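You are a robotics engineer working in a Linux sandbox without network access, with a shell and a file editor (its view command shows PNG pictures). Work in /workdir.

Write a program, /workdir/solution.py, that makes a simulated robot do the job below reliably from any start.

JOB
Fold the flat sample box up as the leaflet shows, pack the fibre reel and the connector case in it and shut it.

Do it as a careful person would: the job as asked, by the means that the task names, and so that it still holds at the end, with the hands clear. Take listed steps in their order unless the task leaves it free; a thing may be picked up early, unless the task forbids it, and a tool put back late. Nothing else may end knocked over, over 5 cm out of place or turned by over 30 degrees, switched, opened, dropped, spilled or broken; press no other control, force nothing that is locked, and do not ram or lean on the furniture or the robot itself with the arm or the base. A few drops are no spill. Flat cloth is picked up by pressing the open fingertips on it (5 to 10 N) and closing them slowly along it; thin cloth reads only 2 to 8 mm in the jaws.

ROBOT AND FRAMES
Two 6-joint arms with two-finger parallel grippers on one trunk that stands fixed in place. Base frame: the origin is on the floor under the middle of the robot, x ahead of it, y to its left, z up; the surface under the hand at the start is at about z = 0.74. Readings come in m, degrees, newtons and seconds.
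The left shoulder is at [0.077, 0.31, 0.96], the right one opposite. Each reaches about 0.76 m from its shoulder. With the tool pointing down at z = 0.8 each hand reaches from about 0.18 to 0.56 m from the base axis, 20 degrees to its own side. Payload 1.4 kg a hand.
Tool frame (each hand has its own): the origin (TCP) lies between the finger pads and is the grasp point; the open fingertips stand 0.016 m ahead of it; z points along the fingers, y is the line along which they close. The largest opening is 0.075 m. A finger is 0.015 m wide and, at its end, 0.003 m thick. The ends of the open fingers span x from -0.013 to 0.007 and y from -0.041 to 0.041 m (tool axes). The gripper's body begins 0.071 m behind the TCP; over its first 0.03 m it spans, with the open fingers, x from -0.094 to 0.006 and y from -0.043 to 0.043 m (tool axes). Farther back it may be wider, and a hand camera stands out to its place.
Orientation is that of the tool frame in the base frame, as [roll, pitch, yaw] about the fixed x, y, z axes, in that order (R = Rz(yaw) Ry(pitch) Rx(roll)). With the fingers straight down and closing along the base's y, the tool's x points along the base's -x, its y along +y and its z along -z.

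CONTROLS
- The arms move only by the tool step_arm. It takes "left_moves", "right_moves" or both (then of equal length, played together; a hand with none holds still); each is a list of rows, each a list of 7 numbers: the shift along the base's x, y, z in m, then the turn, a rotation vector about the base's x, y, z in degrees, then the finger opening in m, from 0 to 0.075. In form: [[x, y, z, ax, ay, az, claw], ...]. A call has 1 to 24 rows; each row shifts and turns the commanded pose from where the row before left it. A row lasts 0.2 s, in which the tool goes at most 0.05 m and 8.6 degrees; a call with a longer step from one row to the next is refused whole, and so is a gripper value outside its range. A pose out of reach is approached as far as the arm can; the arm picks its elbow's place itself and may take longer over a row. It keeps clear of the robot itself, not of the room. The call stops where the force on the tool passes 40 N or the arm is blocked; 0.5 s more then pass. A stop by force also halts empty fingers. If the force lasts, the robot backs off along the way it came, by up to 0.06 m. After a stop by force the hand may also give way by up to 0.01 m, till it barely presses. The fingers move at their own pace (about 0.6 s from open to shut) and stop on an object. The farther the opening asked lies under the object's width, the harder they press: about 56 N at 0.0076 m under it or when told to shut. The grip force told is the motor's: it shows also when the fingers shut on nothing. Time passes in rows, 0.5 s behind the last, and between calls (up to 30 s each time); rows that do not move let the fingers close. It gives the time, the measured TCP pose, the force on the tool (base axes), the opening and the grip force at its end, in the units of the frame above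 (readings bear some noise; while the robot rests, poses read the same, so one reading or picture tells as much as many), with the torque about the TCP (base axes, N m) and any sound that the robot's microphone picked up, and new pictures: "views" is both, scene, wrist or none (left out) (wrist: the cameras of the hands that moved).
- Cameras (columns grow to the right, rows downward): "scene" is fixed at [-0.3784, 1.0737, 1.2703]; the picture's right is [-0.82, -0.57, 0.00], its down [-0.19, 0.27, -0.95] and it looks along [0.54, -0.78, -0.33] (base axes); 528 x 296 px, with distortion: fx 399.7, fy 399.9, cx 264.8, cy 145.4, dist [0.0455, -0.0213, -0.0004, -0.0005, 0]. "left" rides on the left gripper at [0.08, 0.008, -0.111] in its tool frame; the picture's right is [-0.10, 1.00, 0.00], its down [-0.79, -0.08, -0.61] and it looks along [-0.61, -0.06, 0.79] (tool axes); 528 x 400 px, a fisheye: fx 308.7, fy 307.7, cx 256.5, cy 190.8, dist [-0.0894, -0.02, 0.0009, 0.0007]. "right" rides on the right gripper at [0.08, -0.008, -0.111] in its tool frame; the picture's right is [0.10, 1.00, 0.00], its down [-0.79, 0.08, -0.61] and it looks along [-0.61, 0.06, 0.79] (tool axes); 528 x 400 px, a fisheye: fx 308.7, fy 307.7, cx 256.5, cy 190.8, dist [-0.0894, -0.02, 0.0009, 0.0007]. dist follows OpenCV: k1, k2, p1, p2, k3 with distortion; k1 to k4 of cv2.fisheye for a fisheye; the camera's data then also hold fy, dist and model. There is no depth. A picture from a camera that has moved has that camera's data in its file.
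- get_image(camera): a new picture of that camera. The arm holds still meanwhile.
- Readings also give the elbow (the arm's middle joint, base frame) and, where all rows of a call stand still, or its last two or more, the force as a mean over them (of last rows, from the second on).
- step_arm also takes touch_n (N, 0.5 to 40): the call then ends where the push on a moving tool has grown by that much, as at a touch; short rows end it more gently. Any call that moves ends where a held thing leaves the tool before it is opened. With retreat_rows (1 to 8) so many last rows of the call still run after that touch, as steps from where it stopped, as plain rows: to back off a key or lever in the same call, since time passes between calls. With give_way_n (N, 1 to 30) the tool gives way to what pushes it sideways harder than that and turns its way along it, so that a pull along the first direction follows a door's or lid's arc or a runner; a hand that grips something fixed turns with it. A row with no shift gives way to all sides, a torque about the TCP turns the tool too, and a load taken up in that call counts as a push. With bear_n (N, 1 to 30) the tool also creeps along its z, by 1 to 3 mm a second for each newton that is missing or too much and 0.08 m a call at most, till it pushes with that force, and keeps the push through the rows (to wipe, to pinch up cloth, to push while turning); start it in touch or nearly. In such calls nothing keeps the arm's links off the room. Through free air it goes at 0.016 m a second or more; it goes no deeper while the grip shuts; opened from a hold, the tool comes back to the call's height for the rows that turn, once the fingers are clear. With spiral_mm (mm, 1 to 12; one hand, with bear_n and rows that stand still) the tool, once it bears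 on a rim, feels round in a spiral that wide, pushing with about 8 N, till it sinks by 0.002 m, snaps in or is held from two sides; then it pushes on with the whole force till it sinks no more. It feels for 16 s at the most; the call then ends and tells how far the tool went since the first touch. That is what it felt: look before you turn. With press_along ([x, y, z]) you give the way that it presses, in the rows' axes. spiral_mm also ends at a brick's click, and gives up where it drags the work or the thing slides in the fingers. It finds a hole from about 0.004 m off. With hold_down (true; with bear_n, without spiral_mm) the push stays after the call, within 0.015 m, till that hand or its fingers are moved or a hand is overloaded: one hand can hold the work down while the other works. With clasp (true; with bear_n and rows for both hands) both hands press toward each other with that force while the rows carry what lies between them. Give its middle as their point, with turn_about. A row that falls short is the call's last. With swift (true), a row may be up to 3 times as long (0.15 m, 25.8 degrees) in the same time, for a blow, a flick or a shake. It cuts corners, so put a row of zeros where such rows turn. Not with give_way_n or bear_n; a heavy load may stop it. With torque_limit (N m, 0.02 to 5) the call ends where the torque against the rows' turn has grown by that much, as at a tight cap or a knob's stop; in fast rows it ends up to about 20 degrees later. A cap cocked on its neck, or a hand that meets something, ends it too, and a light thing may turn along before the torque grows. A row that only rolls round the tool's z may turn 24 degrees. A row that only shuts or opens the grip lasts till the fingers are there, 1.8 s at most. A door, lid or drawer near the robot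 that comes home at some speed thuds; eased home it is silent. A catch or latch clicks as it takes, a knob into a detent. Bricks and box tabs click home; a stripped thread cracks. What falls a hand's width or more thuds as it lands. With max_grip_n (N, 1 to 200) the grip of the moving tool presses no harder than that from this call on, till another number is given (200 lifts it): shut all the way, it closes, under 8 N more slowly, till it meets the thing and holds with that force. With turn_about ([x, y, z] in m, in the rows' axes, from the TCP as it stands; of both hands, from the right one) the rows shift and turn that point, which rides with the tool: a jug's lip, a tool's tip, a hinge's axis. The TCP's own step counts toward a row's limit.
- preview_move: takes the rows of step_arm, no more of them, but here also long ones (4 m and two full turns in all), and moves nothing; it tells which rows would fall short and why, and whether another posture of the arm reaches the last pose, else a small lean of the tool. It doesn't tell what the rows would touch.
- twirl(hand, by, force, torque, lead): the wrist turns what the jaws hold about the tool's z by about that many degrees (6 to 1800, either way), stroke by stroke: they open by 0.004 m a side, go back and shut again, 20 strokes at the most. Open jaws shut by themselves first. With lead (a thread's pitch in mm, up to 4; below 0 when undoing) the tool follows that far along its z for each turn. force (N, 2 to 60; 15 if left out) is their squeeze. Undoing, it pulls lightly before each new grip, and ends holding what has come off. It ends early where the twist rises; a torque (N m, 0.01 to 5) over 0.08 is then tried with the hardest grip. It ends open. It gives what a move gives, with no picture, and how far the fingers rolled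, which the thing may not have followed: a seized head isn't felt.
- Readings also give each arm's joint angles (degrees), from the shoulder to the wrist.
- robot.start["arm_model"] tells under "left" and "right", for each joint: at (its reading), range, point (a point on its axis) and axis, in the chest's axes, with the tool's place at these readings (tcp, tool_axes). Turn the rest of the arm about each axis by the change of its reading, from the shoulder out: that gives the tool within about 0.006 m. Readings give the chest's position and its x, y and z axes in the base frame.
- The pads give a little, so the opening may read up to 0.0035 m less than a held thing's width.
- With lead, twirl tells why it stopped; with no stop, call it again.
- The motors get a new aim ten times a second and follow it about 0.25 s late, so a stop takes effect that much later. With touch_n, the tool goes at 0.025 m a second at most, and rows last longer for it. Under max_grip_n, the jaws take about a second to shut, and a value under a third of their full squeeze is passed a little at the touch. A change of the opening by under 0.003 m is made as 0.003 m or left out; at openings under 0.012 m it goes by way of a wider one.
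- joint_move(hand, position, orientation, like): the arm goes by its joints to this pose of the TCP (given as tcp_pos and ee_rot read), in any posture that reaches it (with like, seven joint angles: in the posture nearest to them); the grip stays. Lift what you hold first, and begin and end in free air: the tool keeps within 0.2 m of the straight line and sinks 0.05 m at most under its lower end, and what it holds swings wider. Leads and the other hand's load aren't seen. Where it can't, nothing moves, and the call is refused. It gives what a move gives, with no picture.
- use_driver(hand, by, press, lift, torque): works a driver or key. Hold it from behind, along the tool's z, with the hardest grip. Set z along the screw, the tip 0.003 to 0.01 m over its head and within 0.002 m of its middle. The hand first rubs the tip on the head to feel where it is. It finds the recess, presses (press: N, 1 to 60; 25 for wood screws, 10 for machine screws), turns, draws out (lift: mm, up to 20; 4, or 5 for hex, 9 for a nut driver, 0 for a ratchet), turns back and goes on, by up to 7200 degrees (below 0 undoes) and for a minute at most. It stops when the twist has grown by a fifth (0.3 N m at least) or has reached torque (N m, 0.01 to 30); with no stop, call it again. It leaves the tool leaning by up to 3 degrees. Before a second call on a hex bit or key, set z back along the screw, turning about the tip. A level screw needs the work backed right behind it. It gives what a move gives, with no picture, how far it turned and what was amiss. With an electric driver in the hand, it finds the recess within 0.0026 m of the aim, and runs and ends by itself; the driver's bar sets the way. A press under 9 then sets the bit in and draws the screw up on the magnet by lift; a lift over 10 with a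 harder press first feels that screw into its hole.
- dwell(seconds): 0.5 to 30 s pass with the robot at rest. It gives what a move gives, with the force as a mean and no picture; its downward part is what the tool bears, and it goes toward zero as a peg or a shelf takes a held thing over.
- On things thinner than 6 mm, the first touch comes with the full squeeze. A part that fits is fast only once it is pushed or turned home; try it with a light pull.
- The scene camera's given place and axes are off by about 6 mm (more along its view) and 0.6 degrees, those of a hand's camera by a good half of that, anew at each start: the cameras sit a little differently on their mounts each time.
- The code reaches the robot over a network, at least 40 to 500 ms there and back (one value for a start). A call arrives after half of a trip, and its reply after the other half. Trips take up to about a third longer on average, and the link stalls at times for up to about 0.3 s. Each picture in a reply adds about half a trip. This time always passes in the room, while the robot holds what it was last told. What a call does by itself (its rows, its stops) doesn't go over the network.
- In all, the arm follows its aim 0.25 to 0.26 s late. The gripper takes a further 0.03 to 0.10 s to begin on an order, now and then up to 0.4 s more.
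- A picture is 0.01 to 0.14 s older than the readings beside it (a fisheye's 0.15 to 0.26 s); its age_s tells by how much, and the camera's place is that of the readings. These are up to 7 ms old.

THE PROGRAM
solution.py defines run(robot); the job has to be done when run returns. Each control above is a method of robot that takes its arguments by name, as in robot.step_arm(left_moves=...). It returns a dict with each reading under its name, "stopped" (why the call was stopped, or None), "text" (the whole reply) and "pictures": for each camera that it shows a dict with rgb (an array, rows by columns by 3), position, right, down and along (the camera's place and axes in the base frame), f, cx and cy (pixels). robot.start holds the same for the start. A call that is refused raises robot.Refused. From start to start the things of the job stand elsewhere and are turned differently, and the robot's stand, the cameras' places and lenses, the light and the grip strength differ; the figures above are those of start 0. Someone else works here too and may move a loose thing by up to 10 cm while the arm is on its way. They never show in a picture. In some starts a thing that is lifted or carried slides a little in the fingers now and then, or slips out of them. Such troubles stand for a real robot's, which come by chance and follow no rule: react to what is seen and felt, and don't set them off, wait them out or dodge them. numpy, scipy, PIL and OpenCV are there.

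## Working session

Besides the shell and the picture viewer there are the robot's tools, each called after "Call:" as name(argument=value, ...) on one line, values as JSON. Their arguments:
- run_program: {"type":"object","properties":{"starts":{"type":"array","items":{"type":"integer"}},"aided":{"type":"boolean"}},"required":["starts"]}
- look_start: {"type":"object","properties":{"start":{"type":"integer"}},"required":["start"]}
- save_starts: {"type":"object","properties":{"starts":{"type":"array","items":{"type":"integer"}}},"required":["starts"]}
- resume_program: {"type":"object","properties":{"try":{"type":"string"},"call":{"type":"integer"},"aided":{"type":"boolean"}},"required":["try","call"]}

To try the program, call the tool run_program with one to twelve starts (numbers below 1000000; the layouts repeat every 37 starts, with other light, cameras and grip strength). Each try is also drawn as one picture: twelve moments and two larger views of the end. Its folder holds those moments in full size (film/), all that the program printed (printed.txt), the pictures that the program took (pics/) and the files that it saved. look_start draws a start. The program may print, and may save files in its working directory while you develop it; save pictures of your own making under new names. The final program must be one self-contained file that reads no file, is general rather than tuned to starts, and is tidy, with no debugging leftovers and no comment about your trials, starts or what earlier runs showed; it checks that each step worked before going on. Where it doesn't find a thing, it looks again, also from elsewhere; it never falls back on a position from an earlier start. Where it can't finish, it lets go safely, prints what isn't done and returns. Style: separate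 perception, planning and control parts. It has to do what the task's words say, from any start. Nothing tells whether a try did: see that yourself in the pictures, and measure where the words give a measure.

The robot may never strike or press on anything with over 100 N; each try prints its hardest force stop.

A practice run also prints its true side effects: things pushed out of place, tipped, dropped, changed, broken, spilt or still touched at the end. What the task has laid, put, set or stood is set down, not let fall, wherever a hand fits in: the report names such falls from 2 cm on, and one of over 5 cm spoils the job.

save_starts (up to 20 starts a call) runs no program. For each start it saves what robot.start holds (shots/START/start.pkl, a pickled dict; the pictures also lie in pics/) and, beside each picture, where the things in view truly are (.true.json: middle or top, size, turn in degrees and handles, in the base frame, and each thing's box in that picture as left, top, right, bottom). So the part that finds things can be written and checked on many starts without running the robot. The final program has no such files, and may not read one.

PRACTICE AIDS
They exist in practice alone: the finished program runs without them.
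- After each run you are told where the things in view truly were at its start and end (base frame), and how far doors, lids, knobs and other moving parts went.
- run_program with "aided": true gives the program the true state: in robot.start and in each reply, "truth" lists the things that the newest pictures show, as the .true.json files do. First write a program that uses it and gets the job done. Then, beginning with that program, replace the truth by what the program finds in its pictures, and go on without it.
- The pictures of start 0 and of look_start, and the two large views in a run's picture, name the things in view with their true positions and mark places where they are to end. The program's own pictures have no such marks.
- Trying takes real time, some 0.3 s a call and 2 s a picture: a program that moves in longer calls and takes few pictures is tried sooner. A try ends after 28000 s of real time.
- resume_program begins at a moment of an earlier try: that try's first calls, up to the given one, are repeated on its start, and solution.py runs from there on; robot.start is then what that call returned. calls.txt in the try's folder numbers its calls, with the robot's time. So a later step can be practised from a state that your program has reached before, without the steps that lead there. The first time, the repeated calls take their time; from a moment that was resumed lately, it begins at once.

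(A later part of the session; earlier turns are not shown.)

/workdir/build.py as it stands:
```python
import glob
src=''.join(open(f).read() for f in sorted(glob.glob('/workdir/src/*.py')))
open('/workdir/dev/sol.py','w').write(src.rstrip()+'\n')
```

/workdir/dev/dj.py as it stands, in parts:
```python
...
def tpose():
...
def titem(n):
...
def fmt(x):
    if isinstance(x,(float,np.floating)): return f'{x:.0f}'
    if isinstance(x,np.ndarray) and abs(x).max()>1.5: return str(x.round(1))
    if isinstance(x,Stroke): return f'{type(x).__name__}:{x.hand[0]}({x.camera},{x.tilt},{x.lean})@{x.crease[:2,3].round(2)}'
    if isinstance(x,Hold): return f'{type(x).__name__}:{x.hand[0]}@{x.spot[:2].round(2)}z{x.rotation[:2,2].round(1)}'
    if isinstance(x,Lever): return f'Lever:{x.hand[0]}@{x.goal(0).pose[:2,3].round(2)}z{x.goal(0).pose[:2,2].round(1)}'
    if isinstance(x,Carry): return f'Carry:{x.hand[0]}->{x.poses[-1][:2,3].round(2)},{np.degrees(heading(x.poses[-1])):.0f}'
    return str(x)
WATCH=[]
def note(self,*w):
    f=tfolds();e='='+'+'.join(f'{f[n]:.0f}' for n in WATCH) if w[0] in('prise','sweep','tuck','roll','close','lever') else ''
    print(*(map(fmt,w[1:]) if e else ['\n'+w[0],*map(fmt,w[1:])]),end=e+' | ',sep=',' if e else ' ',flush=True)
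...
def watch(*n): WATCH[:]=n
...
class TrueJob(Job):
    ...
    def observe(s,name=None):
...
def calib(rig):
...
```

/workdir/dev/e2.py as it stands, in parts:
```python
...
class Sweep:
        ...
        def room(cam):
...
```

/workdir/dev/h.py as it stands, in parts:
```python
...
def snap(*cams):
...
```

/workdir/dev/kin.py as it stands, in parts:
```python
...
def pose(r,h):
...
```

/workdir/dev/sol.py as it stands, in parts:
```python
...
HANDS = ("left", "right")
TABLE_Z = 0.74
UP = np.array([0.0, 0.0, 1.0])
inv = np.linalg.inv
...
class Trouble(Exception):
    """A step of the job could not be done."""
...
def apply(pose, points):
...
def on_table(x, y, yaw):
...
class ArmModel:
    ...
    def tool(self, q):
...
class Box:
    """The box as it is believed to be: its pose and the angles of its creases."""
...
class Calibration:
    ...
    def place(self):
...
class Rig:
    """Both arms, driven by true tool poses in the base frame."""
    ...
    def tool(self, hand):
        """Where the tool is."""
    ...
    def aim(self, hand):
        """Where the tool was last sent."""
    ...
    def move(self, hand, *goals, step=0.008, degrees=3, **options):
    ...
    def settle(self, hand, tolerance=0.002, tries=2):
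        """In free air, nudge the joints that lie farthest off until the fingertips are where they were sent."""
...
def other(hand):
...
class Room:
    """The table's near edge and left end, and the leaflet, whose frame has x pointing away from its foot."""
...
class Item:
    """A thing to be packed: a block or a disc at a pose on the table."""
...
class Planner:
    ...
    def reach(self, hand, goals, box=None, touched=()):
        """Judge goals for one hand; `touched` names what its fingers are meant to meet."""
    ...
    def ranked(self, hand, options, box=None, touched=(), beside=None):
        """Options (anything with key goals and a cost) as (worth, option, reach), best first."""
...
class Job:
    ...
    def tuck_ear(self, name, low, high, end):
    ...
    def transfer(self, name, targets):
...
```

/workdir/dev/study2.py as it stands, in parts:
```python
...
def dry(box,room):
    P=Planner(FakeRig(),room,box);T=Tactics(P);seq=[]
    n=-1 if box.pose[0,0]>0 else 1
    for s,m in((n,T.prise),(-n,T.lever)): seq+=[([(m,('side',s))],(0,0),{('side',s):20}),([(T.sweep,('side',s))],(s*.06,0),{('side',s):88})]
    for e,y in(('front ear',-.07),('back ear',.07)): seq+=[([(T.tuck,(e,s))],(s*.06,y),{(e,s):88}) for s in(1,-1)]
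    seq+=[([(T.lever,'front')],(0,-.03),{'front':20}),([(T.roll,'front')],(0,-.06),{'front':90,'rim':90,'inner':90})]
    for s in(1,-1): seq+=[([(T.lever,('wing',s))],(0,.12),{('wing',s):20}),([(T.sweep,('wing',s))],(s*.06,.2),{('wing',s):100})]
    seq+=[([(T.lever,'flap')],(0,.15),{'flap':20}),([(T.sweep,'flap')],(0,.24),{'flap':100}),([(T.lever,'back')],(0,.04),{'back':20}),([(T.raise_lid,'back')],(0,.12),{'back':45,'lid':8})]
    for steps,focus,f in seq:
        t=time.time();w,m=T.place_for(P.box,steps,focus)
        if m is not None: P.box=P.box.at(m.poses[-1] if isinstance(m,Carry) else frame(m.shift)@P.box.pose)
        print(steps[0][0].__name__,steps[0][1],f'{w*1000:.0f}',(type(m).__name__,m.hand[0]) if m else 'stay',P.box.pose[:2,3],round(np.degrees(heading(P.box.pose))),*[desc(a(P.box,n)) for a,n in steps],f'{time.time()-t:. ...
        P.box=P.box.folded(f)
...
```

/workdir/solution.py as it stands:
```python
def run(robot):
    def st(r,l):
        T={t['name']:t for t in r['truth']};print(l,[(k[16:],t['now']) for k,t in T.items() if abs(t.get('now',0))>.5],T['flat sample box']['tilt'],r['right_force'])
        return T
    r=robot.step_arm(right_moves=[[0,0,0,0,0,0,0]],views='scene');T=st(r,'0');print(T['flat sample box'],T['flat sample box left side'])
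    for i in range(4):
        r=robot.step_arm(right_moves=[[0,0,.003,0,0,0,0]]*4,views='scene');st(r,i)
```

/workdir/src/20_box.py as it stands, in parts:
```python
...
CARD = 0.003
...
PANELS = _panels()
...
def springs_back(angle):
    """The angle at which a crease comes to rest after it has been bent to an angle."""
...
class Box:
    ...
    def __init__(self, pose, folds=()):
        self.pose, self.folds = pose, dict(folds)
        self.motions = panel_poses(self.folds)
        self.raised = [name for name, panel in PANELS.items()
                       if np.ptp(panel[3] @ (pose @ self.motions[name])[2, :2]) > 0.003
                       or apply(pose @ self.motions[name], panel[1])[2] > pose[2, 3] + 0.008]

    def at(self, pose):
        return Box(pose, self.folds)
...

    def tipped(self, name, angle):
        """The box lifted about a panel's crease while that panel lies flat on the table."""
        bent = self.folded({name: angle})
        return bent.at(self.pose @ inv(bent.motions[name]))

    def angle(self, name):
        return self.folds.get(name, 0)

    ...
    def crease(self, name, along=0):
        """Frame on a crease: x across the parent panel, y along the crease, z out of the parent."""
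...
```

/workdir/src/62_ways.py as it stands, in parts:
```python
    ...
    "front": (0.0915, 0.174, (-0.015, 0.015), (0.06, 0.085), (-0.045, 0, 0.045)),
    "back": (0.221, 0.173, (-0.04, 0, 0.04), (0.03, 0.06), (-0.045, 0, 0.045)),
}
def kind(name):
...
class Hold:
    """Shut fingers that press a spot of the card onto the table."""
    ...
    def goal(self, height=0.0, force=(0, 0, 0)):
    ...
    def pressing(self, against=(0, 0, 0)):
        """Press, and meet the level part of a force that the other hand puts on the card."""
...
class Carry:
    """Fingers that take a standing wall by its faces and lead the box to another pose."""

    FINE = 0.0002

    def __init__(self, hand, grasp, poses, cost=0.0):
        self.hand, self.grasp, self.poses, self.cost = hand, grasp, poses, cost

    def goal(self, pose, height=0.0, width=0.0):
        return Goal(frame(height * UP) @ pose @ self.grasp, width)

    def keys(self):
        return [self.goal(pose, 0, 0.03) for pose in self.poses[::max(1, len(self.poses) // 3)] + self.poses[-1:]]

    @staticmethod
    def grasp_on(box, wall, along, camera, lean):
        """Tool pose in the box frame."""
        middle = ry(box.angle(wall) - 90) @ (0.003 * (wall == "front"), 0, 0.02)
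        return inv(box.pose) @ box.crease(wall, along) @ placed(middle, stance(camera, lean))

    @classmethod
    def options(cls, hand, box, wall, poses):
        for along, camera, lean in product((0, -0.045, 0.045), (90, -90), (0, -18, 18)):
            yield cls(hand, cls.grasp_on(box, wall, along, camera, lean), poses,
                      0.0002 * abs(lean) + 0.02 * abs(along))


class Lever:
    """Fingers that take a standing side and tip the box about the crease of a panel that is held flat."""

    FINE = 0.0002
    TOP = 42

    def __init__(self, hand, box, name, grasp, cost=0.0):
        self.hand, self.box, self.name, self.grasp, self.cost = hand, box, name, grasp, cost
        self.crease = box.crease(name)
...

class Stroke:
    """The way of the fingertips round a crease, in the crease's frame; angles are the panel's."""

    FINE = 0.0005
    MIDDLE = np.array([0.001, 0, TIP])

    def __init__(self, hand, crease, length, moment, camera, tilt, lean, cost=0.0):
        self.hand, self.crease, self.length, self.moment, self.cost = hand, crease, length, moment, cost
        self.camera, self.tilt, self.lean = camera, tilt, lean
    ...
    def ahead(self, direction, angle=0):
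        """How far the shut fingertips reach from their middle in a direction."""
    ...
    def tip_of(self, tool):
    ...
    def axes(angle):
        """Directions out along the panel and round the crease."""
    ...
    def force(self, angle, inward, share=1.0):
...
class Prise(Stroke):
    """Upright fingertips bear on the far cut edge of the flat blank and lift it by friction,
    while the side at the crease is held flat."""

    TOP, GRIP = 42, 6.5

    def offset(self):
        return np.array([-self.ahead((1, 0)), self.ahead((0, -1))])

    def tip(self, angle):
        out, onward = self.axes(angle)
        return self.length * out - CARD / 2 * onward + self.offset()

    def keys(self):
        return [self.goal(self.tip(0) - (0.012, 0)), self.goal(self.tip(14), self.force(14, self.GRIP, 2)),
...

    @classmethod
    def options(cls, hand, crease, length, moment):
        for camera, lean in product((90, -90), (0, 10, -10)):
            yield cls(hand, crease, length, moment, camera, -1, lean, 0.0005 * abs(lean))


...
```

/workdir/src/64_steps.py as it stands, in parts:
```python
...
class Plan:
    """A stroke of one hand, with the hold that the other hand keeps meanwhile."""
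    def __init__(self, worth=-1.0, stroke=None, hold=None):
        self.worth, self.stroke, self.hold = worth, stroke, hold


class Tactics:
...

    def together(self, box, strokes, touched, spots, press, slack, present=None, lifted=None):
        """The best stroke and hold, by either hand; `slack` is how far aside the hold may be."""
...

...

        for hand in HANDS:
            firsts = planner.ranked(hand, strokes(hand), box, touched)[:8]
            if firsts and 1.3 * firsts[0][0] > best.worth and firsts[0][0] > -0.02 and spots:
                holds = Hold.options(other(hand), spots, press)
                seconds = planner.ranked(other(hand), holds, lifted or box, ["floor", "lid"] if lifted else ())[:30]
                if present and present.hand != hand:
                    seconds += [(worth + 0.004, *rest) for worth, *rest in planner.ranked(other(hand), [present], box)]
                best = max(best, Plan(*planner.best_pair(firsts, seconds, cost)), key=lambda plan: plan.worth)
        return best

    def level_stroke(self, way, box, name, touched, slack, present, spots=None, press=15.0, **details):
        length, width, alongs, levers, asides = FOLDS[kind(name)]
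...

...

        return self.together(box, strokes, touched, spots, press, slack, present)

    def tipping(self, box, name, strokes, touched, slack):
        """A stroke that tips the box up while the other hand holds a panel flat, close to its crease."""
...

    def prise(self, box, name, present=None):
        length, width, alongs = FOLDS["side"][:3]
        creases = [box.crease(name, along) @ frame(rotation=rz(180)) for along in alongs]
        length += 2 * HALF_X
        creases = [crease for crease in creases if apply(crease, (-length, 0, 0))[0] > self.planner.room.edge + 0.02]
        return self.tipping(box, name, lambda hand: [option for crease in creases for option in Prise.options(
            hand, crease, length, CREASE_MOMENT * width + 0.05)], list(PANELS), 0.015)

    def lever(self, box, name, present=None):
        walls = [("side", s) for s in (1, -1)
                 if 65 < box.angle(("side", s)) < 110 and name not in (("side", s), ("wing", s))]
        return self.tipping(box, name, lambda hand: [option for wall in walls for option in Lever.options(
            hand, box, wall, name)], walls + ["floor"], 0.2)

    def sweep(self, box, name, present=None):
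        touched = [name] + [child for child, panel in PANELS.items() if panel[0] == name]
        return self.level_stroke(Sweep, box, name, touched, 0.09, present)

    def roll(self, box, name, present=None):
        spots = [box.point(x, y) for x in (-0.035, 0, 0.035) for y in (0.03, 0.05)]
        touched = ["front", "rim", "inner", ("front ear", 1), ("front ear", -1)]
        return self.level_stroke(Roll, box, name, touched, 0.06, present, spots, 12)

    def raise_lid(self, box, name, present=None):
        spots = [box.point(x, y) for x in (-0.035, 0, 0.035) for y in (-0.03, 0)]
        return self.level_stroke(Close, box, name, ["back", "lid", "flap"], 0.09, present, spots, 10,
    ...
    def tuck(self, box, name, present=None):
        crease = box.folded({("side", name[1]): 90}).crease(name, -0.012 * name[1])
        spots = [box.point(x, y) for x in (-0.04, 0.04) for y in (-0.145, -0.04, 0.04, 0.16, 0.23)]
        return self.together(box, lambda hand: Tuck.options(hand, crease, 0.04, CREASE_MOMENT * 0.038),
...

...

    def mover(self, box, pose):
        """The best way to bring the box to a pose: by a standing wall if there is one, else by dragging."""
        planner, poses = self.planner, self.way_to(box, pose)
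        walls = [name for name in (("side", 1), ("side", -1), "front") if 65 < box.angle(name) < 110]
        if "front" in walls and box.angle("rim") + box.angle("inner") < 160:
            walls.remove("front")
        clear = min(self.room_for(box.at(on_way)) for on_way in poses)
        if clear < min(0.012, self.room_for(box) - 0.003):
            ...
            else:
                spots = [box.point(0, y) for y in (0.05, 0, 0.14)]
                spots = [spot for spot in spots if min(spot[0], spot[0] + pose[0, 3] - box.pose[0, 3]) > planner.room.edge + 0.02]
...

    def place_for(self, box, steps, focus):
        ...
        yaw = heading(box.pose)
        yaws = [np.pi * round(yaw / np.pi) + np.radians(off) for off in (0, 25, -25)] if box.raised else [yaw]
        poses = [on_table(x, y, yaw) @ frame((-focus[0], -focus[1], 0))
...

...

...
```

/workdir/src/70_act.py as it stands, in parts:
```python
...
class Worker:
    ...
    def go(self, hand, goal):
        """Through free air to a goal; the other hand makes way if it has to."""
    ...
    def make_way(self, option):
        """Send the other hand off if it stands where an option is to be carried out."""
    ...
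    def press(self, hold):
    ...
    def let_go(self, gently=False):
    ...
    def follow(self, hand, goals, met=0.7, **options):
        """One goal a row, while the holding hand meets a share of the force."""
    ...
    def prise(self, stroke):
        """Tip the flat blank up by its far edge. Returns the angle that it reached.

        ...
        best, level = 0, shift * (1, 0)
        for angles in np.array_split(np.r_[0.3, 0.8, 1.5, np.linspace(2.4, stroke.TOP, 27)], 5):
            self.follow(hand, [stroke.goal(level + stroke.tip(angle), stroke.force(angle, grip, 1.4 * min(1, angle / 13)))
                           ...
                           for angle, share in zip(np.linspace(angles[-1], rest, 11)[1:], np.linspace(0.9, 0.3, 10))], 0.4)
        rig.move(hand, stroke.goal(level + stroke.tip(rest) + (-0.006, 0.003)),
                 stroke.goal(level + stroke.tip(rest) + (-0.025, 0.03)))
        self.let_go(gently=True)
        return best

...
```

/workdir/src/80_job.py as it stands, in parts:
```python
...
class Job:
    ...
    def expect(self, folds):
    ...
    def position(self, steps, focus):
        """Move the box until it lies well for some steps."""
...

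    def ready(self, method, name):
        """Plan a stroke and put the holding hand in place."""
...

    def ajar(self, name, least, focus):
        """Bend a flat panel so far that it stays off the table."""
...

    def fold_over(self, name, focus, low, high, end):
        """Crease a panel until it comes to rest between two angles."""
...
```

Call:
resume_program(try="049_start1", call=63, aided=true)

```text
start 1: the program ran to its end; ended at 148 s after 5 calls; force stops 0; side effects: sample box left side is still touched; picture: runs/050_start1/film.png
truly, at the start (base frame, m): flat sample box middle [0.434, 0.067, 0.741], turned -3.0 degrees; fibre reel middle [0.481, -0.137, 0.753], turned -35.0 degrees; flat sample box inside top [0.435, 0.068, 0.743], turned -3.0 degrees; connector case middle [0.465, -0.249, 0.752], turned 51.0 degrees; flat sample box left side middle [0.326, 0.072, 0.741], turned to 0.0 degrees (shut 90.0, open 0.0); flat sample box left back ear middle [0.332, 0.17, 0.741], turned to 0.0 degrees (shut 90.0, open 0.0); flat sample box back wall middle [0.44, 0.165, 0.741], turned to -0.0 degrees (shut 90.0, open 0.0); flat sample box left front ear middle [0.321, -0.028, 0.741], turned to -0.0 degrees (shut 90.0, open 0.0); flat sample box left lid wing middle [0.347, 0.266, 0.741], turned to 0.0 degrees (shut 90.0, open 0.0); flat sample box front wall middle [0.429, -0.032, 0.741], turned to -0.0 degrees (shut 90.0, open 0.0); flat sample box lid middle [0.445, 0.258, 0.741], turned to 0.0 degrees (shut 90.0, open 0.0); flat sample box wall top middle [0.428, -0.056, 0.741], turned to -0.0 degrees (shut 90.0, open 0.0); flat sample box inner wall middle [0.427, -0.081, 0.741], turned to 0.0 degrees (shut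 90.0, open 0.0); flat sample box right side middle [0.542, 0.061, 0.741], turned to 0.0 degrees (shut 90.0, open 0.0); flat sample box right back ear middle [0.547, 0.158, 0.741], turned to 0.0 degrees (shut 90.0, open 0.0); flat sample box lid flap middle [0.449, 0.346, 0.741], turned to 0.0 degrees (shut 90.0, open 0.0)
truly, at the end (base frame, m): flat sample box middle [0.431, 0.055, 0.747], turned -3.0 degrees; fibre reel middle [0.34, -0.428, 0.753], turned 0.0 degrees; flat sample box inside top [0.431, 0.057, 0.748], turned -3.0 degrees; connector case middle [0.282, -0.385, 0.752], turned 0.0 degrees; flat sample box left side middle [0.323, 0.06, 0.742], turned to 3.4 degrees (shut 90.0, open 0.0); flat sample box right back ear middle [0.543, 0.148, 0.753], turned to -0.1 degrees (shut 90.0, open 0.0); flat sample box left back ear middle [0.328, 0.158, 0.742], turned to 0.6 degrees (shut 90.0, open 0.0); flat sample box right side middle [0.539, 0.05, 0.753], turned to 0.5 degrees (shut 90.0, open 0.0); flat sample box back wall middle [0.436, 0.153, 0.747], turned to 0.6 degrees (shut 90.0, open 0.0); flat sample box right lid wing middle [0.538, 0.245, 0.753], turned to -0.0 degrees (shut 90.0, open 0.0); flat sample box left front ear middle [0.319, -0.04, 0.742], turned to 0.0 degrees (shut 90.0, open 0.0); flat sample box left lid wing middle [0.342, 0.254, 0.742], turned to 1.5 degrees (shut 90.0, open 0.0); flat sample box right front ear middle [0.534, -0.05, 0.753], turned to 0.0 degrees (shut 90.0, open 0.0); flat sample box front wall middle [0.426, -0.043, 0.747], turned to 0.2 degrees (shut 90.0, open 0.0); flat sample box lid middle [0.44, 0.246, 0.748], turned to 0.1 degrees (shut 90.0, open 0.0); leaflet middle [0.741, 0.079, 0.873], turned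 -106.0 degrees
truly, parts that move: flat sample box left side turns from 90 (shut) to 0 (open) degrees: 0 at the start, 0 to 31.2 on the way, 3.4 at the end; flat sample box left back ear turns from 90 (shut) to 0 (open) degrees: 0 at the start, 0 to 0.6 on the way, 0.6 at the end; flat sample box back wall turns from 90 (shut) to 0 (open) degrees: -0 at the start, -0 to 9 on the way, 0.6 at the end; flat sample box left front ear turns from 90 (shut) to 0 (open) degrees: -0 at the start, -0 to -0 on the way, 0 at the end; flat sample box left lid wing turns from 90 (shut) to 0 (open) degrees: 0 at the start, 0 to 2.9 on the way, 1.5 at the end; flat sample box front wall turns from 90 (shut) to 0 (open) degrees: -0 at the start, -0 to 0.7 on the way, 0.2 at the end; flat sample box lid turns from 90 (shut) to 0 (open) degrees: 0 at the start, 0 to 3.7 on the way, 0.1 at the end; flat sample box wall top turns from 90 (shut) to 0 (open) degrees: -0 at the start, -0 to -0 on the way, -0 at the end
0 [('left side', 2.8), ('left back ear', 0.6), ('left lid wing', 1.5)] 3 [-1.2, -3.1, 18.2]
{'name': 'flat sample box', 'centre': [0.435, 0.067, 0.746], 'size': [0.173, 0.153, 0.003], 'yaw': -3.0, 'tilt': 3, 'foot_top_z': [0.74, 0.752]} {'name': 'flat sample box left side', 'centre': [0.327, 0.072, 0.741], 'moves': 'turns', 'axis': [0.05, 1.0, 0.0], 'pivot': [0.349, 0.071, 0.742], 'now': 2.8, 'shut_open': [90.0, 0.0]}
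0 [('left side', 2.8), ('left back ear', 0.6), ('left lid wing', 1.5)] 3 [-0.8, -1.2, 14.6]
1 [('left side', 2.8), ('left back ear', 0.6), ('left lid wing', 1.5)] 3 [2.3, 3.8, 9.8]
2 [('left side', 2.8), ('left back ear', 0.6), ('left lid wing', 1.5)] 3 [5.3, 7.5, 4.9]
3 [('left side', 3.4), ('left back ear', 0.6), ('back wall', 0.6), ('left lid wing', 1.5)] 3 [5.4, 6.4, 1.6]
```

View /workdir/runs/049_start1/film.png

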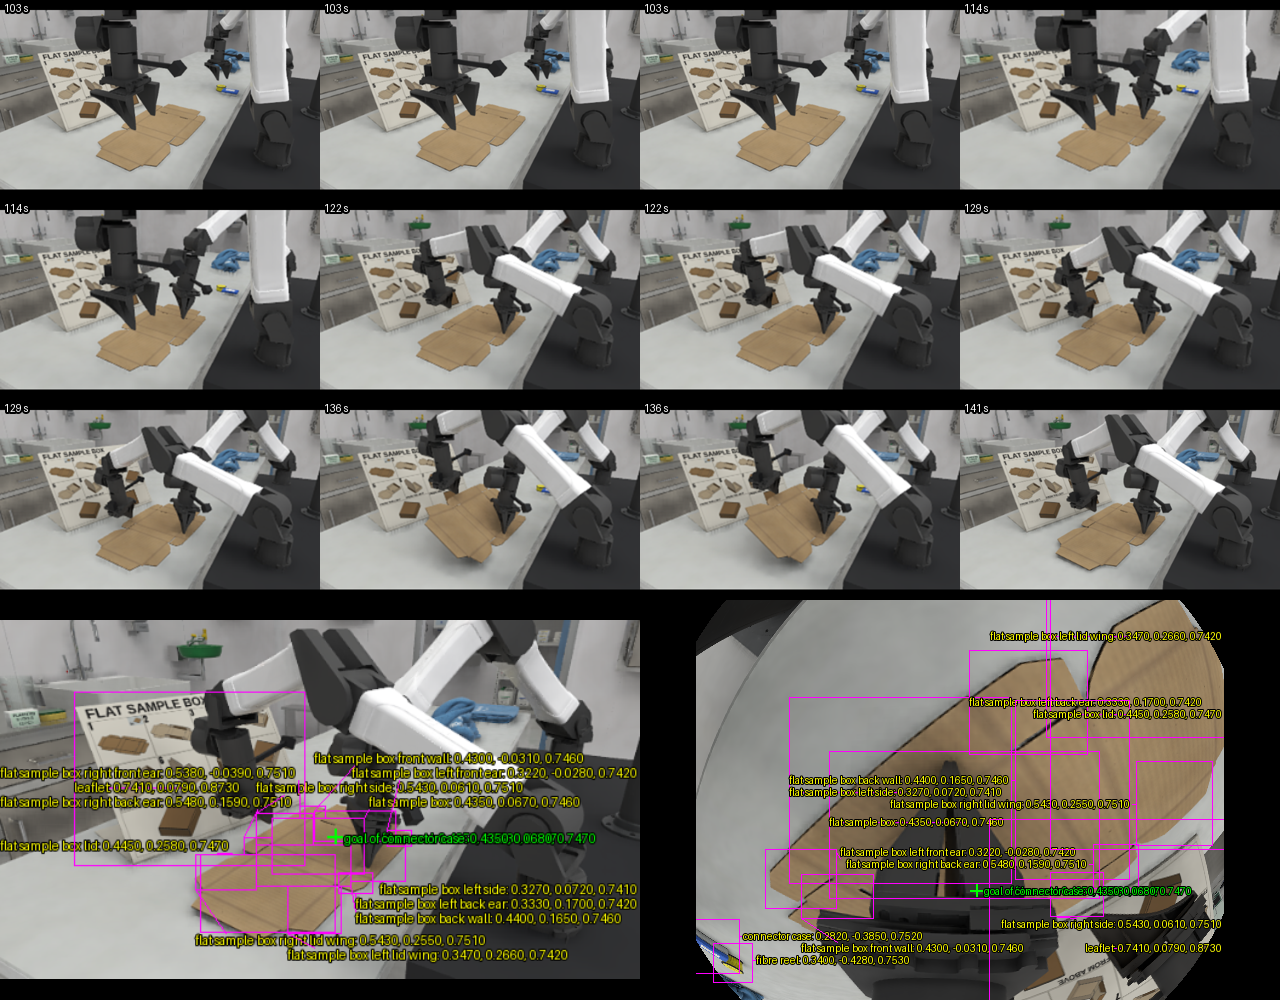

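```bash
cd /workdir; mkdir -p old; cp -r src old/src_lever
python3 - <<'E'
def sub(f,a,b,n=1):
    s=open(f).read();assert a in s,(f,a);open(f,'w').write(s.replace(a,b,n))
def cut(f,a,b,new=''):
    s=open(f).read();i=s.index(a);j=s.index(b,i);open(f,'w').write(s[:i]+new+s[j:])
W='src/62_ways.py'
cut(W,'class Lever:','class Stroke:')
sub(W,'''    "back": (0.221''','''    "lid": (0.178, 0.164, (-0.035, 0, 0.035), (0.018,), (-0.035, 0, 0.035)),
    "back": (0.221''')
sub(W,'''    """Upright fingertips bear on the far cut edge of the flat blank and lift it by friction,
    while the side at the crease is held flat."""

    TOP, GRIP = 42, 6.5''','''    """Upright fingertips bear on the cut edge of a long flat panel and lift it by friction."""

    TOP, GRIP = 26, 6.5''')
sub(W,'''        for camera, lean in product((90, -90), (0, 10, -10)):
            yield cls(hand, crease, length, moment, camera, -1, lean, 0.0005 * abs(lean))
''','''        for camera in (90, -90):
            yield cls(hand, crease, length, moment, camera, -1, 0)


class Lift(Stroke):
    """Slanting fingers stand on the table under a panel's edge and lift the edge that lies on them."""

    INSIDE = 0.012

    def low(self, inside=INSIDE):
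        """The tips on the table, so far inside the edge of the flat panel."""
        return np.array([inside - self.length - self.ahead((1, 0)), self.ahead((0, -1)) - CARD / 2])

    def start(self):
        """The angle of the panel when its edge lies on the fingers and its crease on the table."""
        angles = np.radians(np.arange(60))
        inside = self.INSIDE - self.length * (1 - np.cos(angles))
        carried_at = 0.006 * np.sin(np.radians(self.tilt)) + inside * np.tan(np.radians(99 - self.tilt))
        return np.argmax(self.length * np.sin(angles) > carried_at)

    def top(self):
        return 44 if self.length > 0.15 else min(52, 97 - self.tilt)

    def pushing(self, angle, share=1.0):
        tip = self.low() + self.length * (self.axes(angle)[0] - self.axes(self.start())[0])
        return self.goal(tip, share * self.force(angle, 0.5 + 0.6 * self.moment / self.length, 1.3))

    def keys(self):
        return [self.goal(self.low(-0.012)), self.pushing(self.start()), self.pushing(self.top())]

    @classmethod
    def options(cls, hand, crease, length, moment):
        for camera, tilt, lean in product((90, -90), (45, 35), (0, 15, -15)):
            yield cls(hand, crease, length, moment, camera, tilt, lean, 0.0002 * (45 - tilt + abs(lean)))
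''')
S='src/64_steps.py'
sub(S,'present=None, lifted=None):','present=None):')
sub(S,'''                holds = Hold.options(other(hand), spots, press)
                seconds = planner.ranked(other(hand), holds, lifted or box, ["floor", "lid"] if lifted else ())[:30]''','''                seconds = planner.ranked(other(hand), Hold.options(other(hand), spots, press), box, ["lid"])[:30]''')
sub(S,'planner.ranked(other(hand), [present], box)]','planner.ranked(other(hand), [present], box, ["lid"])]')
cut(S,'    def tipping(','    def sweep(','''    def prise(self, box, name, present=None):
        plan = self.level_stroke(Prise, box, name, ["lid", "flap"], 0.015, present, press=14)
        if plan.stroke and apply(plan.stroke.crease, (-plan.stroke.length, 0, 0))[0] < self.planner.room.edge + 0.02:
            return Plan()
        return plan

    def lift(self, box, name, present=None):
        """A lift; a panel of the floor is first raised off the table by a press on the lid."""
        box = self.laid(box, name)
        touched = [name] + {"front": ["rim", "inner"], "lid": ["flap"]}.get(name, [])
        plan = self.level_stroke(Lift, box, name, touched, 0.05, present if name == "lid" else None)
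        if plan.stroke and PANELS[name][0] == "floor":
            hand, rocked = plan.hold.hand, box.rocked()
            spots = [rocked.on("lid", x, y) for x in (-0.05, 0, 0.05) for y in (0.16, 0.19)]
            beside = self.planner.reach(plan.stroke.hand, plan.stroke.keys()[:2], box, touched)
            worth, plan.rock, _ = self.planner.ranked(hand, Hold.options(hand, spots, 6), rocked, ["lid"], beside)[0]
            plan.worth = min(plan.worth, worth + 0.008)
        return plan

    @staticmethod
    def laid(box, name):
        """The box as it lies when the parent of a panel is pressed onto the table."""
        return box.rocked() if PANELS[name][0] == "lid" else box

''')
sub(S,'''        self.worth, self.stroke, self.hold = worth, stroke, hold
''','''        self.worth, self.stroke, self.hold = worth, stroke, hold
        self.rock = None
''')
sub(S,'''        return self.level_stroke(Sweep, box, name, touched, 0.09, present)''','''        return self.level_stroke(Sweep, self.laid(box, name), name, touched, 0.09, present)''')
sub(S,'for off in (0, 25, -25)] if box.raised else [yaw]','for off in (0, 22, -22, 45, -45)] if self.walls(box) else [yaw]')
sub(S,'''        walls = [name for name in (("side", 1), ("side", -1), "front") if 65 < box.angle(name) < 110]
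        if "front" in walls and box.angle("rim") + box.angle("inner") < 160:
            walls.remove("front")
''','''        walls = self.walls(box)
''')
sub(S,'''    def mover(self''','''    @staticmethod
    def walls(box):
        """The walls by which the box can be taken."""
        walls = [("side", s) for s in (1, -1) if 65 < box.angle(("side", s)) < 110]
        return walls + ["front"] * (box.angle("rim") + box.angle("inner") > 160)

    def mover(self''')
sub(S,'for y in (0.05, 0, 0.14)]','for y in (0.05, 0, 0.095)]')
sub(S,'for y in (-0.145, -0.04, 0.04, 0.16, 0.23)]','for y in (-0.145, -0.04, 0.04, 0.1)]')
cut('src/20_box.py','    def tipped(','    def angle(','''    def rocked(self):
        """The box as it lies when its lid is pressed onto the table."""
        return self.at(self.pose @ inv(self.motions["lid"]))

    def on(self, name, x, y):
        """Where a point of the flat blank's upper face is, that lies on a panel."""
        return apply(self.pose @ self.motions[name], (x, y, CARD))

''')
cut('src/20_box.py','        self.raised = [name for name, panel','    def at(','''        self.raised = [name for name, panel in PANELS.items()
                       if (np.c_[panel[3], np.ones(len(panel[3]))] @ (pose @ self.motions[name])[2, [0, 1, 3]]).max()
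                       > TABLE_Z + 0.006]

''')
A='src/70_act.py'
sub(A,'"""Tip the flat blank up by its far edge. Returns','"""Lift a flat panel by its edge. Returns')
sub(A,'np.linspace(2.4, stroke.TOP, 27)], 5)','np.linspace(2.5, stroke.TOP, 17)], 3)')
sub(A,'''        rig.move(hand, stroke.goal(level + stroke.tip(rest) + (-0.006, 0.003)),
                 stroke.goal(level + stroke.tip(rest) + (-0.025, 0.03)))
        self.let_go(gently=True)
''','''        rig.move(hand, stroke.goal(level + stroke.tip(rest) + (-0.006, 0.001)),
                 stroke.goal(level + stroke.tip(rest) + (-0.018, 0.025)))
''')
cut(A,'    def lever(self','    def note(','''    def lift(self, plan):
        """Get the fingers under a panel's edge and bend the panel so far that it stays well off the table.
        The hold comes after the fingers, since it brings the edge down."""
        rig, stroke, hand = self.rig, plan.stroke, plan.stroke.hand
        if plan.rock:
            self.press(plan.rock)
        elif plan.hold is not self.hold:
            self.let_go()
        self.make_way(stroke)
        self.go(hand, stroke.goal(stroke.low(-0.022) + (0, 0.045)))
        rig.move(hand, stroke.goal(stroke.low(-0.016) + (0, 0.007)))
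        rig.settle(hand)
        rig.move(hand, stroke.goal(stroke.low() + (0, 0.004)), stroke.goal(stroke.low(), (0, -4)), step=0.005)
        self.note("under", 1000 * (stroke.tip_of(rig.tool(hand)) - stroke.low()))
        if plan.hold is not self.hold:
            self.let_go(gently=True)
            self.note("propped")
            rig.move(plan.hold.hand, plan.hold.goal(0.065), step=0.012, degrees=5)
            toward = stroke.crease[:3, 0] * 2
            rig.move(plan.hold.hand, plan.hold.goal(0.03), plan.hold.goal(0.012, -0.3 * toward),
                     plan.hold.goal(0, -toward - 4 * UP), plan.hold.pressing(toward), step=0.005)
            self.hold = plan.hold
        self.note("lift", stroke.start(), 1000 * (stroke.tip_of(rig.tool(hand)) - stroke.low()))
        steps = int(np.radians(stroke.top() - stroke.start()) * stroke.length / 0.007) + 7
        angles = np.linspace(stroke.start(), stroke.top(), steps)
        self.follow(hand, [stroke.pushing(angle, share) for angle, share in zip(angles, np.r_[0.6, np.ones(steps)])]
                    + [stroke.pushing(angles[-1])] * 2)
        self.note("lift", stroke.top(), 1000 * (stroke.tip_of(rig.tool(hand)) - stroke.tip_of(stroke.pushing(stroke.top()).pose)))
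        back = np.linspace(stroke.top(), springs_back(stroke.top()) - 2, steps)
        self.follow(hand, [stroke.pushing(angle, share) for angle, share in zip(back, np.linspace(0.8, 0, steps))])
        clear = stroke.tip_of(rig.aim(hand)) - (0.03, 0)
        rig.move(hand, stroke.goal(np.maximum(clear, (-1, stroke.low()[1] + 0.004))), stroke.goal(clear + (0, 0.04)))

''')
J='src/80_job.py'
cut(J,'    def ajar(','    def fold_over(','''    def lid_ajar(self):
        """Bend the lid's crease a little, so that the blank rocks and its edges can be got under."""
        for _ in range(5):
            if self.box.angle("lid") >= 15:
                return
            if self.box.angle("lid") < 3.5:
                self.position([(self.tactics.prise, "lid"), (self.tactics.lift, "lid")], (0, 0.2))
                self.expect({"lid": springs_back(self.worker.prise(self.ready(self.tactics.prise, "lid")))})
            else:
                self.position([(self.tactics.lift, "lid")], (0, 0.2))
                plan = self.planned(self.tactics.lift, "lid")
                self.worker.press(plan.hold)
                self.worker.lift(plan)
                self.expect({"lid": 20})
            self.observe("lid")
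        raise Trouble("the lid cannot be lifted")

    def ajar(self, name, least, focus):
        """Bend a flat panel so far that it stays off the table."""
        for _ in range(4):
            if self.box.angle(name) >= least:
                return
            self.lid_ajar()
            self.position([(self.tactics.lift, name)], focus)
            self.worker.lift(self.planned(self.tactics.lift, name))
            self.expect({name: 22})
            self.observe(name)
        if self.box.angle(name) < least:
            raise Trouble(f"the {kind(name)} cannot be lifted")

''')
cut(J,'    def ready(','    def lid_ajar(','''    def planned(self, method, name):
        plan = method(self.box, name, self.worker.hold)
        self.worker.note("plan", name, 1000 * plan.worth, plan.stroke, plan.hold, plan.rock)
        if plan.worth < -0.03:
            raise Trouble(f"the hands cannot get at the {kind(name)}")
        return plan

    def ready(self, method, name):
        """Plan a stroke and put the holding hand in place."""
        plan = self.planned(method, name)
        self.worker.press(plan.hold)
        return plan.stroke

''')
sub('dev/dj.py',"    if isinstance(x,Lever): return f'Lever:{x.hand[0]}@{x.goal(0).pose[:2,3].round(2)}z{x.goal(0).pose[:2,2].round(1)}'\n","")
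sub('dev/dj.py',"'lever')","'lift','under','propped')")
cut('dev/study2.py',"    for s,m in((n","    for steps,focus",'''    seq+=[([(T.prise,'lid'),(T.lift,'lid')],(0,.2),{'lid':20})]
    for s in(n,-n): seq+=[([(T.lift,('side',s))],(s*.06,0),{('side',s):20}),([(T.sweep,('side',s))],(s*.06,0),{('side',s):88})]
    for e,y in(('front ear',-.07),('back ear',.07)): seq+=[([(T.tuck,(e,s))],(s*.06,y),{(e,s):88}) for s in(1,-1)]
    seq+=[([(T.lift,'front')],(0,-.06),{'front':20}),([(T.roll,'front')],(0,-.06),{'front':90,'rim':90,'inner':90})]
    for s in(1,-1): seq+=[([(T.lift,('wing',s))],(s*.06,.2),{('wing',s):20}),([(T.sweep,('wing',s))],(s*.06,.2),{('wing',s):100})]
    seq+=[([(T.lift,'flap')],(0,.24),{'flap':20}),([(T.sweep,'flap')],(0,.24),{'flap':100}),([(T.raise_lid,'back')],(0,.12),{'back':45,'lid':8})]
''')
E
python3 build.py; cd dev; time python3 study2.py
```

```text
prise lid 11 stay [0.43 0.07] -3 12:l(-90,-1,0) 9:l(-90,35,0) 0.4s
lift ('side', -1) -496 ('Drag', 'l') [0.47  0.157] -3 -488:l(-90,35,-15) 5.1s
sweep ('side', -1) 19 stay [0.47  0.157] -3 17:r(-90,35,20) 1.1s
lift ('side', 1) 8 ('Carry', 'l') [0.338 0.062] -45 16:r(90,45,15) 3.7s
sweep ('side', 1) 19 stay [0.338 0.062] -45 17:r(90,35,0) 0.6s
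tuck ('front ear', 1) 15 ('Carry', 'l') [0.32 0.09] 0 15:r(-25,0,-12) 1.3s
tuck ('front ear', -1) 14 ('Carry', 'l') [0.44 0.09] 0 15:r(25,0,-12) 1.1s
tuck ('back ear', 1) 15 ('Carry', 'l') [ 0.32 -0.05] 0 17:l(-25,0,0) 0.6s
tuck ('back ear', -1) 14 ('Carry', 'r') [ 0.44 -0.05] 0 17:l(25,0,0) 1.1s
lift front 18 stay [ 0.44 -0.05] 0 16:r(90,45,0) 0.8s
roll front 20 stay [ 0.44 -0.05] 0 18:r(90,14,0) 0.4s
lift ('wing', 1) 8 ('Carry', 'r') [ 0.399 -0.048] 22 11:l(90,35,-15) 2.3s
sweep ('wing', 1) 17 stay [ 0.399 -0.048] 22 15:l(-90,35,20) 0.6s
lift ('wing', -1) 15 ('Carry', 'r') [ 0.47 -0.11] 0 17:r(-90,35,0) 2.4s
sweep ('wing', -1) 14 ('Carry', 'r') [ 0.44 -0.18] 0 14:l(90,22,20) 2.2s
lift flap 19 stay [ 0.44 -0.18] 0 17:l(-90,45,0) 0.6s
sweep flap 19 stay [ 0.44 -0.18] 0 17:l(-90,35,0) 0.6s
raise_lid back 12 ('Carry', 'r') [ 0.38 -0.1 ] 0 13:l(-90,25,18) 1.1s
real	0m26.716s
user	0m26.663s
sys	0m0.079s
```

```bash
cd /workdir; python3 - <<'E'
def sub(f,a,b,n=1):
    s=open(f).read();assert a in s,(f,a);open(f,'w').write(s.replace(a,b,n))
def cut(f,a,b,new=''):
    s=open(f).read();i=s.index(a);j=s.index(b,i);open(f,'w').write(s[:i]+new+s[j:])
S='src/64_steps.py'
sub(S,'slack, present=None):\n        """The best stroke','slack, present=None, hands=HANDS):\n        """The best stroke')
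sub(S,'''        for hand in HANDS:
            firsts''','''        for hand in hands:
            firsts''')
sub(S,'press=15.0, **details):','press=15.0, hands=HANDS, **details):')
sub(S,'spots, press, slack, present)\n\n    def prise','spots, press, slack, present, hands)\n\n    def prise')
sub(S,'''        plan = self.level_stroke(Lift, box, name, touched, 0.05, present if name == "lid" else None)
        if plan.stroke and PANELS[name][0] == "floor":
''','''        rocks = PANELS[name][0] == "floor"
        hands = ["right" if box.pose[1, 1] > 0 else "left"] if rocks else HANDS
        plan = self.level_stroke(Lift, box, name, touched, 0.05, present if name == "lid" else None, hands=hands)
        if plan.stroke and rocks:
''')
open('/workdir/dev/ed.py','w').write('''def sub(f,a,b,n=1):
    s=open(f).read();assert a in s,(f,a);open(f,'w').write(s.replace(a,b,n))
def cut(f,a,b,new=''):
    s=open(f).read();i=s.index(a);j=s.index(b,i);open(f,'w').write(s[:i]+new+s[j:])
import glob
H,ARM,HULL,B,SEE,CAL,C,P,W,S,A,J=[(glob.glob(f'/workdir/src/{n}_*.py')+[''])[0] for n in '00 10 15 20 30 40 50 60 62 64 70 80'.split()]
''')
E
python3 build.py; cd dev; timeout 20 python3 study2.py | head -5; cd ..; cat > dev/exp_e2e.py <<'E'
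import sys; sys.path.insert(0,'/workdir/dev')
from dj import *
UPTO='sideA'
def make(spy):
    rig=Rig(spy);spy.rig=rig;calib(rig);snap()
    job=TrueJob(rig,Room(.19,.5,on_table(.619,.13,np.radians(-8))),Box(rig.calibration.place()));job.off=rig.calibration.place()@inv(tpose())
    job.planner.items={n:Item(n,job.off@titem(n)) for n in('reel','case')};return job
def park(j):
    j.transfer('case',[(on_table(.45,-.43,a),0) for a in(0,1.57,3.14,-1.57)]);j.transfer('reel',[(on_table(.33,-.43,a),0) for a in np.arange(0,6,.5)]);j.observe()
def W(n,f): return lambda j:(watch(*n),f(j))
todo=[('park',park),('lid',W(['lid','flap'],lambda j:j.lid_ajar()))]
for s,l in((-1,'A'),(1,'B')):
    todo+=[('ajar'+l,W([('side',s),'lid'],lambda j,s=s:j.ajar(('side',s),12,(s*.06,0)))),('side'+l,W([('side',s)],lambda j,s=s:j.fold_over(('side',s),(s*.06,0),82,91,158)))]
for e in('front ear','back ear'):
  for s in(1,-1): todo+=[(f'{e[0]}ear{s}',W([(e,s),('side',s)],lambda j,s=s,e=e:j.tuck_ear((e,s),82,92,160)))]
def run(robot): steps(robot,make,todo,UPTO)
E
cp dev/exp_e2e.py solution.py
```

```text
prise lid 11 stay [0.43 0.07] -3 12:l(-90,-1,0) 9:l(-90,35,0) 0.4s
lift ('side', -1) -1 ('Drag', 'l') [0.47  0.157] -3 7:r(-90,35,0) 3.0s
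sweep ('side', -1) 19 stay [0.47  0.157] -3 17:r(-90,35,20) 1.0s
lift ('side', 1) 8 ('Carry', 'l') [0.338 0.062] -45 16:r(90,45,15) 2.2s
sweep ('side', 1) 19 stay [0.338 0.062] -45 17:r(90,35,0) 0.6sTraceback (most recent call last):
  File "/workdir/dev/study2.py", line 23, in <module>
    dry(Box(on_table(.43,.07,-.05)),Room(.19,.5,on_table(.619,.13,np.radians(-8))))
    ~~~^^^^^^^^^^^^^^^^^^^^^^^^^^^^^^^^^^^^^^^^^^^^^^^^^^^^^^^^^^^^^^^^^^^^^^^^^^^^
  File "/workdir/dev/study2.py", line 20, in dry
    print(steps[0][0].__name__,steps[0][1],f'{w*1000:.0f}',(type(m).__name__,m.hand[0]) if m else 'stay',P.box.pose[:2,3],round(np.degrees(heading(P.box.pose))),*[desc(a(P.box,n)) for a,n in steps],f'{time.time()-t:.1f}s',flush=True)
    ~~~~~^^^^^^^^^^^^^^^^^^^^^^^^^^^^^^^^^^^^^^^^^^^^^^^^^^^^^^^^^^^^^^^^^^^^^^^^^^^^^^^^^^^^^^^^^^^^^^^^^^^^^^^^^^^^^^^^^^^^^^^^^^^^^^^^^^^^^^^^^^^^^^^^^^^^^^^^^^^^^^^^^^^^^^^^^^^^^^^^^^^^^^^^^^^^^^^^^^^^^^^^^^^^^^^^^^^^^^^^^^^^^^^^
BrokenPipeError: [Errno 32] Broken pipe
Exception ignored on flushing sys.stdout:
BrokenPipeError: [Errno 32] Broken pipe
```

Call:
resume_program(try="040_start1", call=51, aided=true)

```text
start 1: the program ran to its end; ended at 555 s after 152 calls; force stops 0; side effects: sample box is still touched; picture: runs/051_start1/film.png
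truly, at the start (base frame, m): flat sample box middle [0.434, 0.067, 0.741], turned -3.0 degrees; fibre reel middle [0.481, -0.137, 0.753], turned -35.0 degrees; flat sample box inside top [0.435, 0.068, 0.743], turned -3.0 degrees; connector case middle [0.465, -0.249, 0.752], turned 51.0 degrees; flat sample box left side middle [0.326, 0.072, 0.741], turned to 0.0 degrees (shut 90.0, open 0.0); flat sample box left back ear middle [0.332, 0.17, 0.741], turned to 0.0 degrees (shut 90.0, open 0.0); flat sample box back wall middle [0.44, 0.165, 0.741], turned to -0.0 degrees (shut 90.0, open 0.0); flat sample box left front ear middle [0.321, -0.028, 0.741], turned to -0.0 degrees (shut 90.0, open 0.0); flat sample box left lid wing middle [0.347, 0.266, 0.741], turned to 0.0 degrees (shut 90.0, open 0.0); flat sample box front wall middle [0.429, -0.032, 0.741], turned to -0.0 degrees (shut 90.0, open 0.0); flat sample box lid middle [0.445, 0.258, 0.741], turned to 0.0 degrees (shut 90.0, open 0.0); flat sample box wall top middle [0.428, -0.056, 0.741], turned to -0.0 degrees (shut 90.0, open 0.0); flat sample box inner wall middle [0.427, -0.081, 0.741], turned to 0.0 degrees (shut 90.0, open 0.0); flat sample box right side middle [0.542, 0.061, 0.741], turned to 0.0 degrees (shut 90.0, open 0.0); flat sample box right back ear middle [0.547, 0.158, 0.741], turned to 0.0 degrees (shut 90.0, open 0.0); flat sample box lid flap middle [0.449, 0.346, 0.741], turned to 0.0 degrees (shut 90.0, open 0.0)
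truly, at the end (base frame, m): flat sample box middle [0.495, 0.193, 0.741], turned 4.0 degrees; fibre reel middle [0.34, -0.428, 0.753], turned 0.0 degrees; flat sample box inside top [0.495, 0.195, 0.743], turned 4.0 degrees; connector case middle [0.282, -0.385, 0.752], turned 0.0 degrees; flat sample box front wall middle [0.503, 0.095, 0.742], turned to 0.6 degrees (shut 90.0, open 0.0); flat sample box left side middle [0.387, 0.185, 0.741], turned to -0.0 degrees (shut 90.0, open 0.0); flat sample box left front ear middle [0.395, 0.085, 0.742], turned to 1.3 degrees (shut 90.0, open 0.0); flat sample box wall top middle [0.505, 0.07, 0.742], turned to 0.1 degrees (shut 90.0, open 0.0); flat sample box inner wall middle [0.507, 0.046, 0.742], turned to 0.1 degrees (shut 90.0, open 0.0); flat sample box back wall middle [0.488, 0.291, 0.741], turned to -0.0 degrees (shut 90.0, open 0.0); flat sample box left back ear middle [0.38, 0.282, 0.742], turned to 0.1 degrees (shut 90.0, open 0.0); flat sample box right side middle [0.603, 0.201, 0.742], turned to 0.0 degrees (shut 90.0, open 0.0); flat sample box right front ear middle [0.611, 0.101, 0.742], turned to 0.5 degrees (shut 90.0, open 0.0); flat sample box right back ear middle [0.595, 0.299, 0.742], turned to 0.9 degrees (shut 90.0, open 0.0); flat sample box lid middle [0.481, 0.381, 0.76], turned to 15.3 degrees (shut 90.0, open 0.0); flat sample box left lid wing middle [0.383, 0.376, 0.761], turned to 0.1 degrees (shut 90.0, open 0.0)
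truly, parts that move: flat sample box left side turns from 90 (shut) to 0 (open) degrees: 0 at the start, 0 to 0.2 on the way, -0 at the end; flat sample box left back ear turns from 90 (shut) to 0 (open) degrees: 0 at the start, 0 to 0.1 on the way, 0.1 at the end; flat sample box back wall turns from 90 (shut) to 0 (open) degrees: -0 at the start, -2.2 to -0 on the way, -0 at the end; flat sample box left front ear turns from 90 (shut) to 0 (open) degrees: -0 at the start, -0 to 1.3 on the way, 1.3 at the end; flat sample box left lid wing turns from 90 (shut) to 0 (open) degrees: 0 at the start, 0 to 0.1 on the way, 0.1 at the end; flat sample box front wall turns from 90 (shut) to 0 (open) degrees: -0 at the start, -0 to 0.7 on the way, 0.6 at the end; flat sample box lid turns from 90 (shut) to 0 (open) degrees: 0 at the start, 0 to 44 on the way, 15.3 at the end; flat sample box wall top turns from 90 (shut) to 0 (open) degrees: -0 at the start, -0 to 0.1 on the way, 0.1 at the end
would meet the other arm; short by 0.017 m and 0.0 degrees)']

[105] obs lid=14 flap=1 [ 0.404 -0.088] -2.8 tilt 0 
plan lid 18 Lift:l(-90,45,0)@[0.36 0.04] Hold:r@[0.36 0.02]z[0.1 0.1] None |   !! 107 None ["right row 6 (row 6: the arm would meet the robot's body; short by 0.005 m and 1.0 degrees)"]
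[0.1292 1.3742]=0+14 | 7,[0.1292 1.3742]=0+14 | 44,[3.9 2.7]=0+44 | 
[118] obs lid=18 flap=2 [ 0.404 -0.088] -2.8 tilt 0 
position 3 Drag:l@[ 0.39 -0.03]z[ 0. -0.] | 
[126] obs lid=16 flap=1 [0.477 0.13 ] -1.3 tilt 0 
plan ('side', -1) 6 Lift:r(-90,35,0)@[0.38 0.09] Hold:l@[0.44 0.13]z[-0.1 -0.2] Hold:l@[0.42 0.29]z[-0.1 -0.2] | [-3.8 -0.2]=0+11 | =0+13 | 27,[-3.8 -0.4]=0+14 | 52,[16.7  7.2]=-0+14 | 
[142] obs lid=14 flap=1 [0.485 0.131] 0.5 tilt 0 
position 15 Drag:l@[0.47 0.19]z[ 0.1 -0. ] | 
[151] obs lid=16 flap=1 [ 0.407 -0.095] -1.7 tilt 0 
plan lid 18 Lift:l(-90,45,0)@[0.36 0.03] Hold:r@[0.36 0.01]z[0.1 0.1] None | [0.6238 1.1985]=0+16 | 7,[0.6238 1.1985]=0+16 | 44,[2.3 2.4]=0+44 | 
[162] obs lid=19 flap=1 [ 0.407 -0.095] -1.7 tilt 0 
position -2 Drag:l@[ 0.4  -0.04]z[ 0. -0.] | 
[171] obs lid=17 flap=1 [0.479 0.19 ] 1.6 tilt 0 
plan ('side', -1) 4 Lift:r(-90,35,0)@[0.38 0.15] Hold:l@[0.44 0.15]z[-0.1 -0.2] Hold:l@[0.41 0.35]z[-0.1 -0.2] | [-3.4  0.2]=0+11 | =0+14 | 27,[-3.5  0.1]=0+15 | 52,[18.1 12.8]=-0+15 |   !! 186 None ['right row 8 (row 8: the arm would meet the other arm; short by 0.004 m and 0.0 degrees)']

[187] obs fr=1 lid=15 flap=1 beR=1 [0.488 0.191] 2.9 tilt 0 
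position 11 None | 
plan ('side', -1) 13 Lift:r(-90,35,0)@[0.39 0.15] Hold:l@[0.45 0.15]z[-0.1 -0.2] Hold:l@[0.42 0.35]z[-0.1 -0.2] | [-6.1  0.1]=-0+11 | =0+15 | 27,[-6.   0.2]=0+15 | 52,[18.6 12.8]=0+15 |   !! 202 None ['right row 8 (row 8: the arm would meet the other arm; short by 0.008 m and 0.0 degrees)']

[203] obs lid=15 flap=1 feL=1 beR=1 [0.495 0.193] 4.6 tilt 0 Traceback (most recent call last):
  File "solution.py", line 10, in <lambda>
    def W(n,f): return lambda j:(watch(*n),f(j))
                                           ~^^^
  File "solution.py", line 13, in <lambda>
    todo+=[('ajar'+l,W([('side',s),'lid'],lambda j,s=s:j.ajar(('side',s),12,(s*.06,0)))),('side'+l,W([('side',s)],lambda j,s=s:j.fold_over(('side',s),(s*.06,0),82,91,158)))]
                                                       ~~~~~~^^^^^^^^^^^^^^^^^^^^^^^^^
  File "/workdir/dev/sol.py", line 1886, in ajar
    raise Trouble(f"the {kind(name)} cannot be lifted")
sol.Trouble: the side cannot be lifted
```

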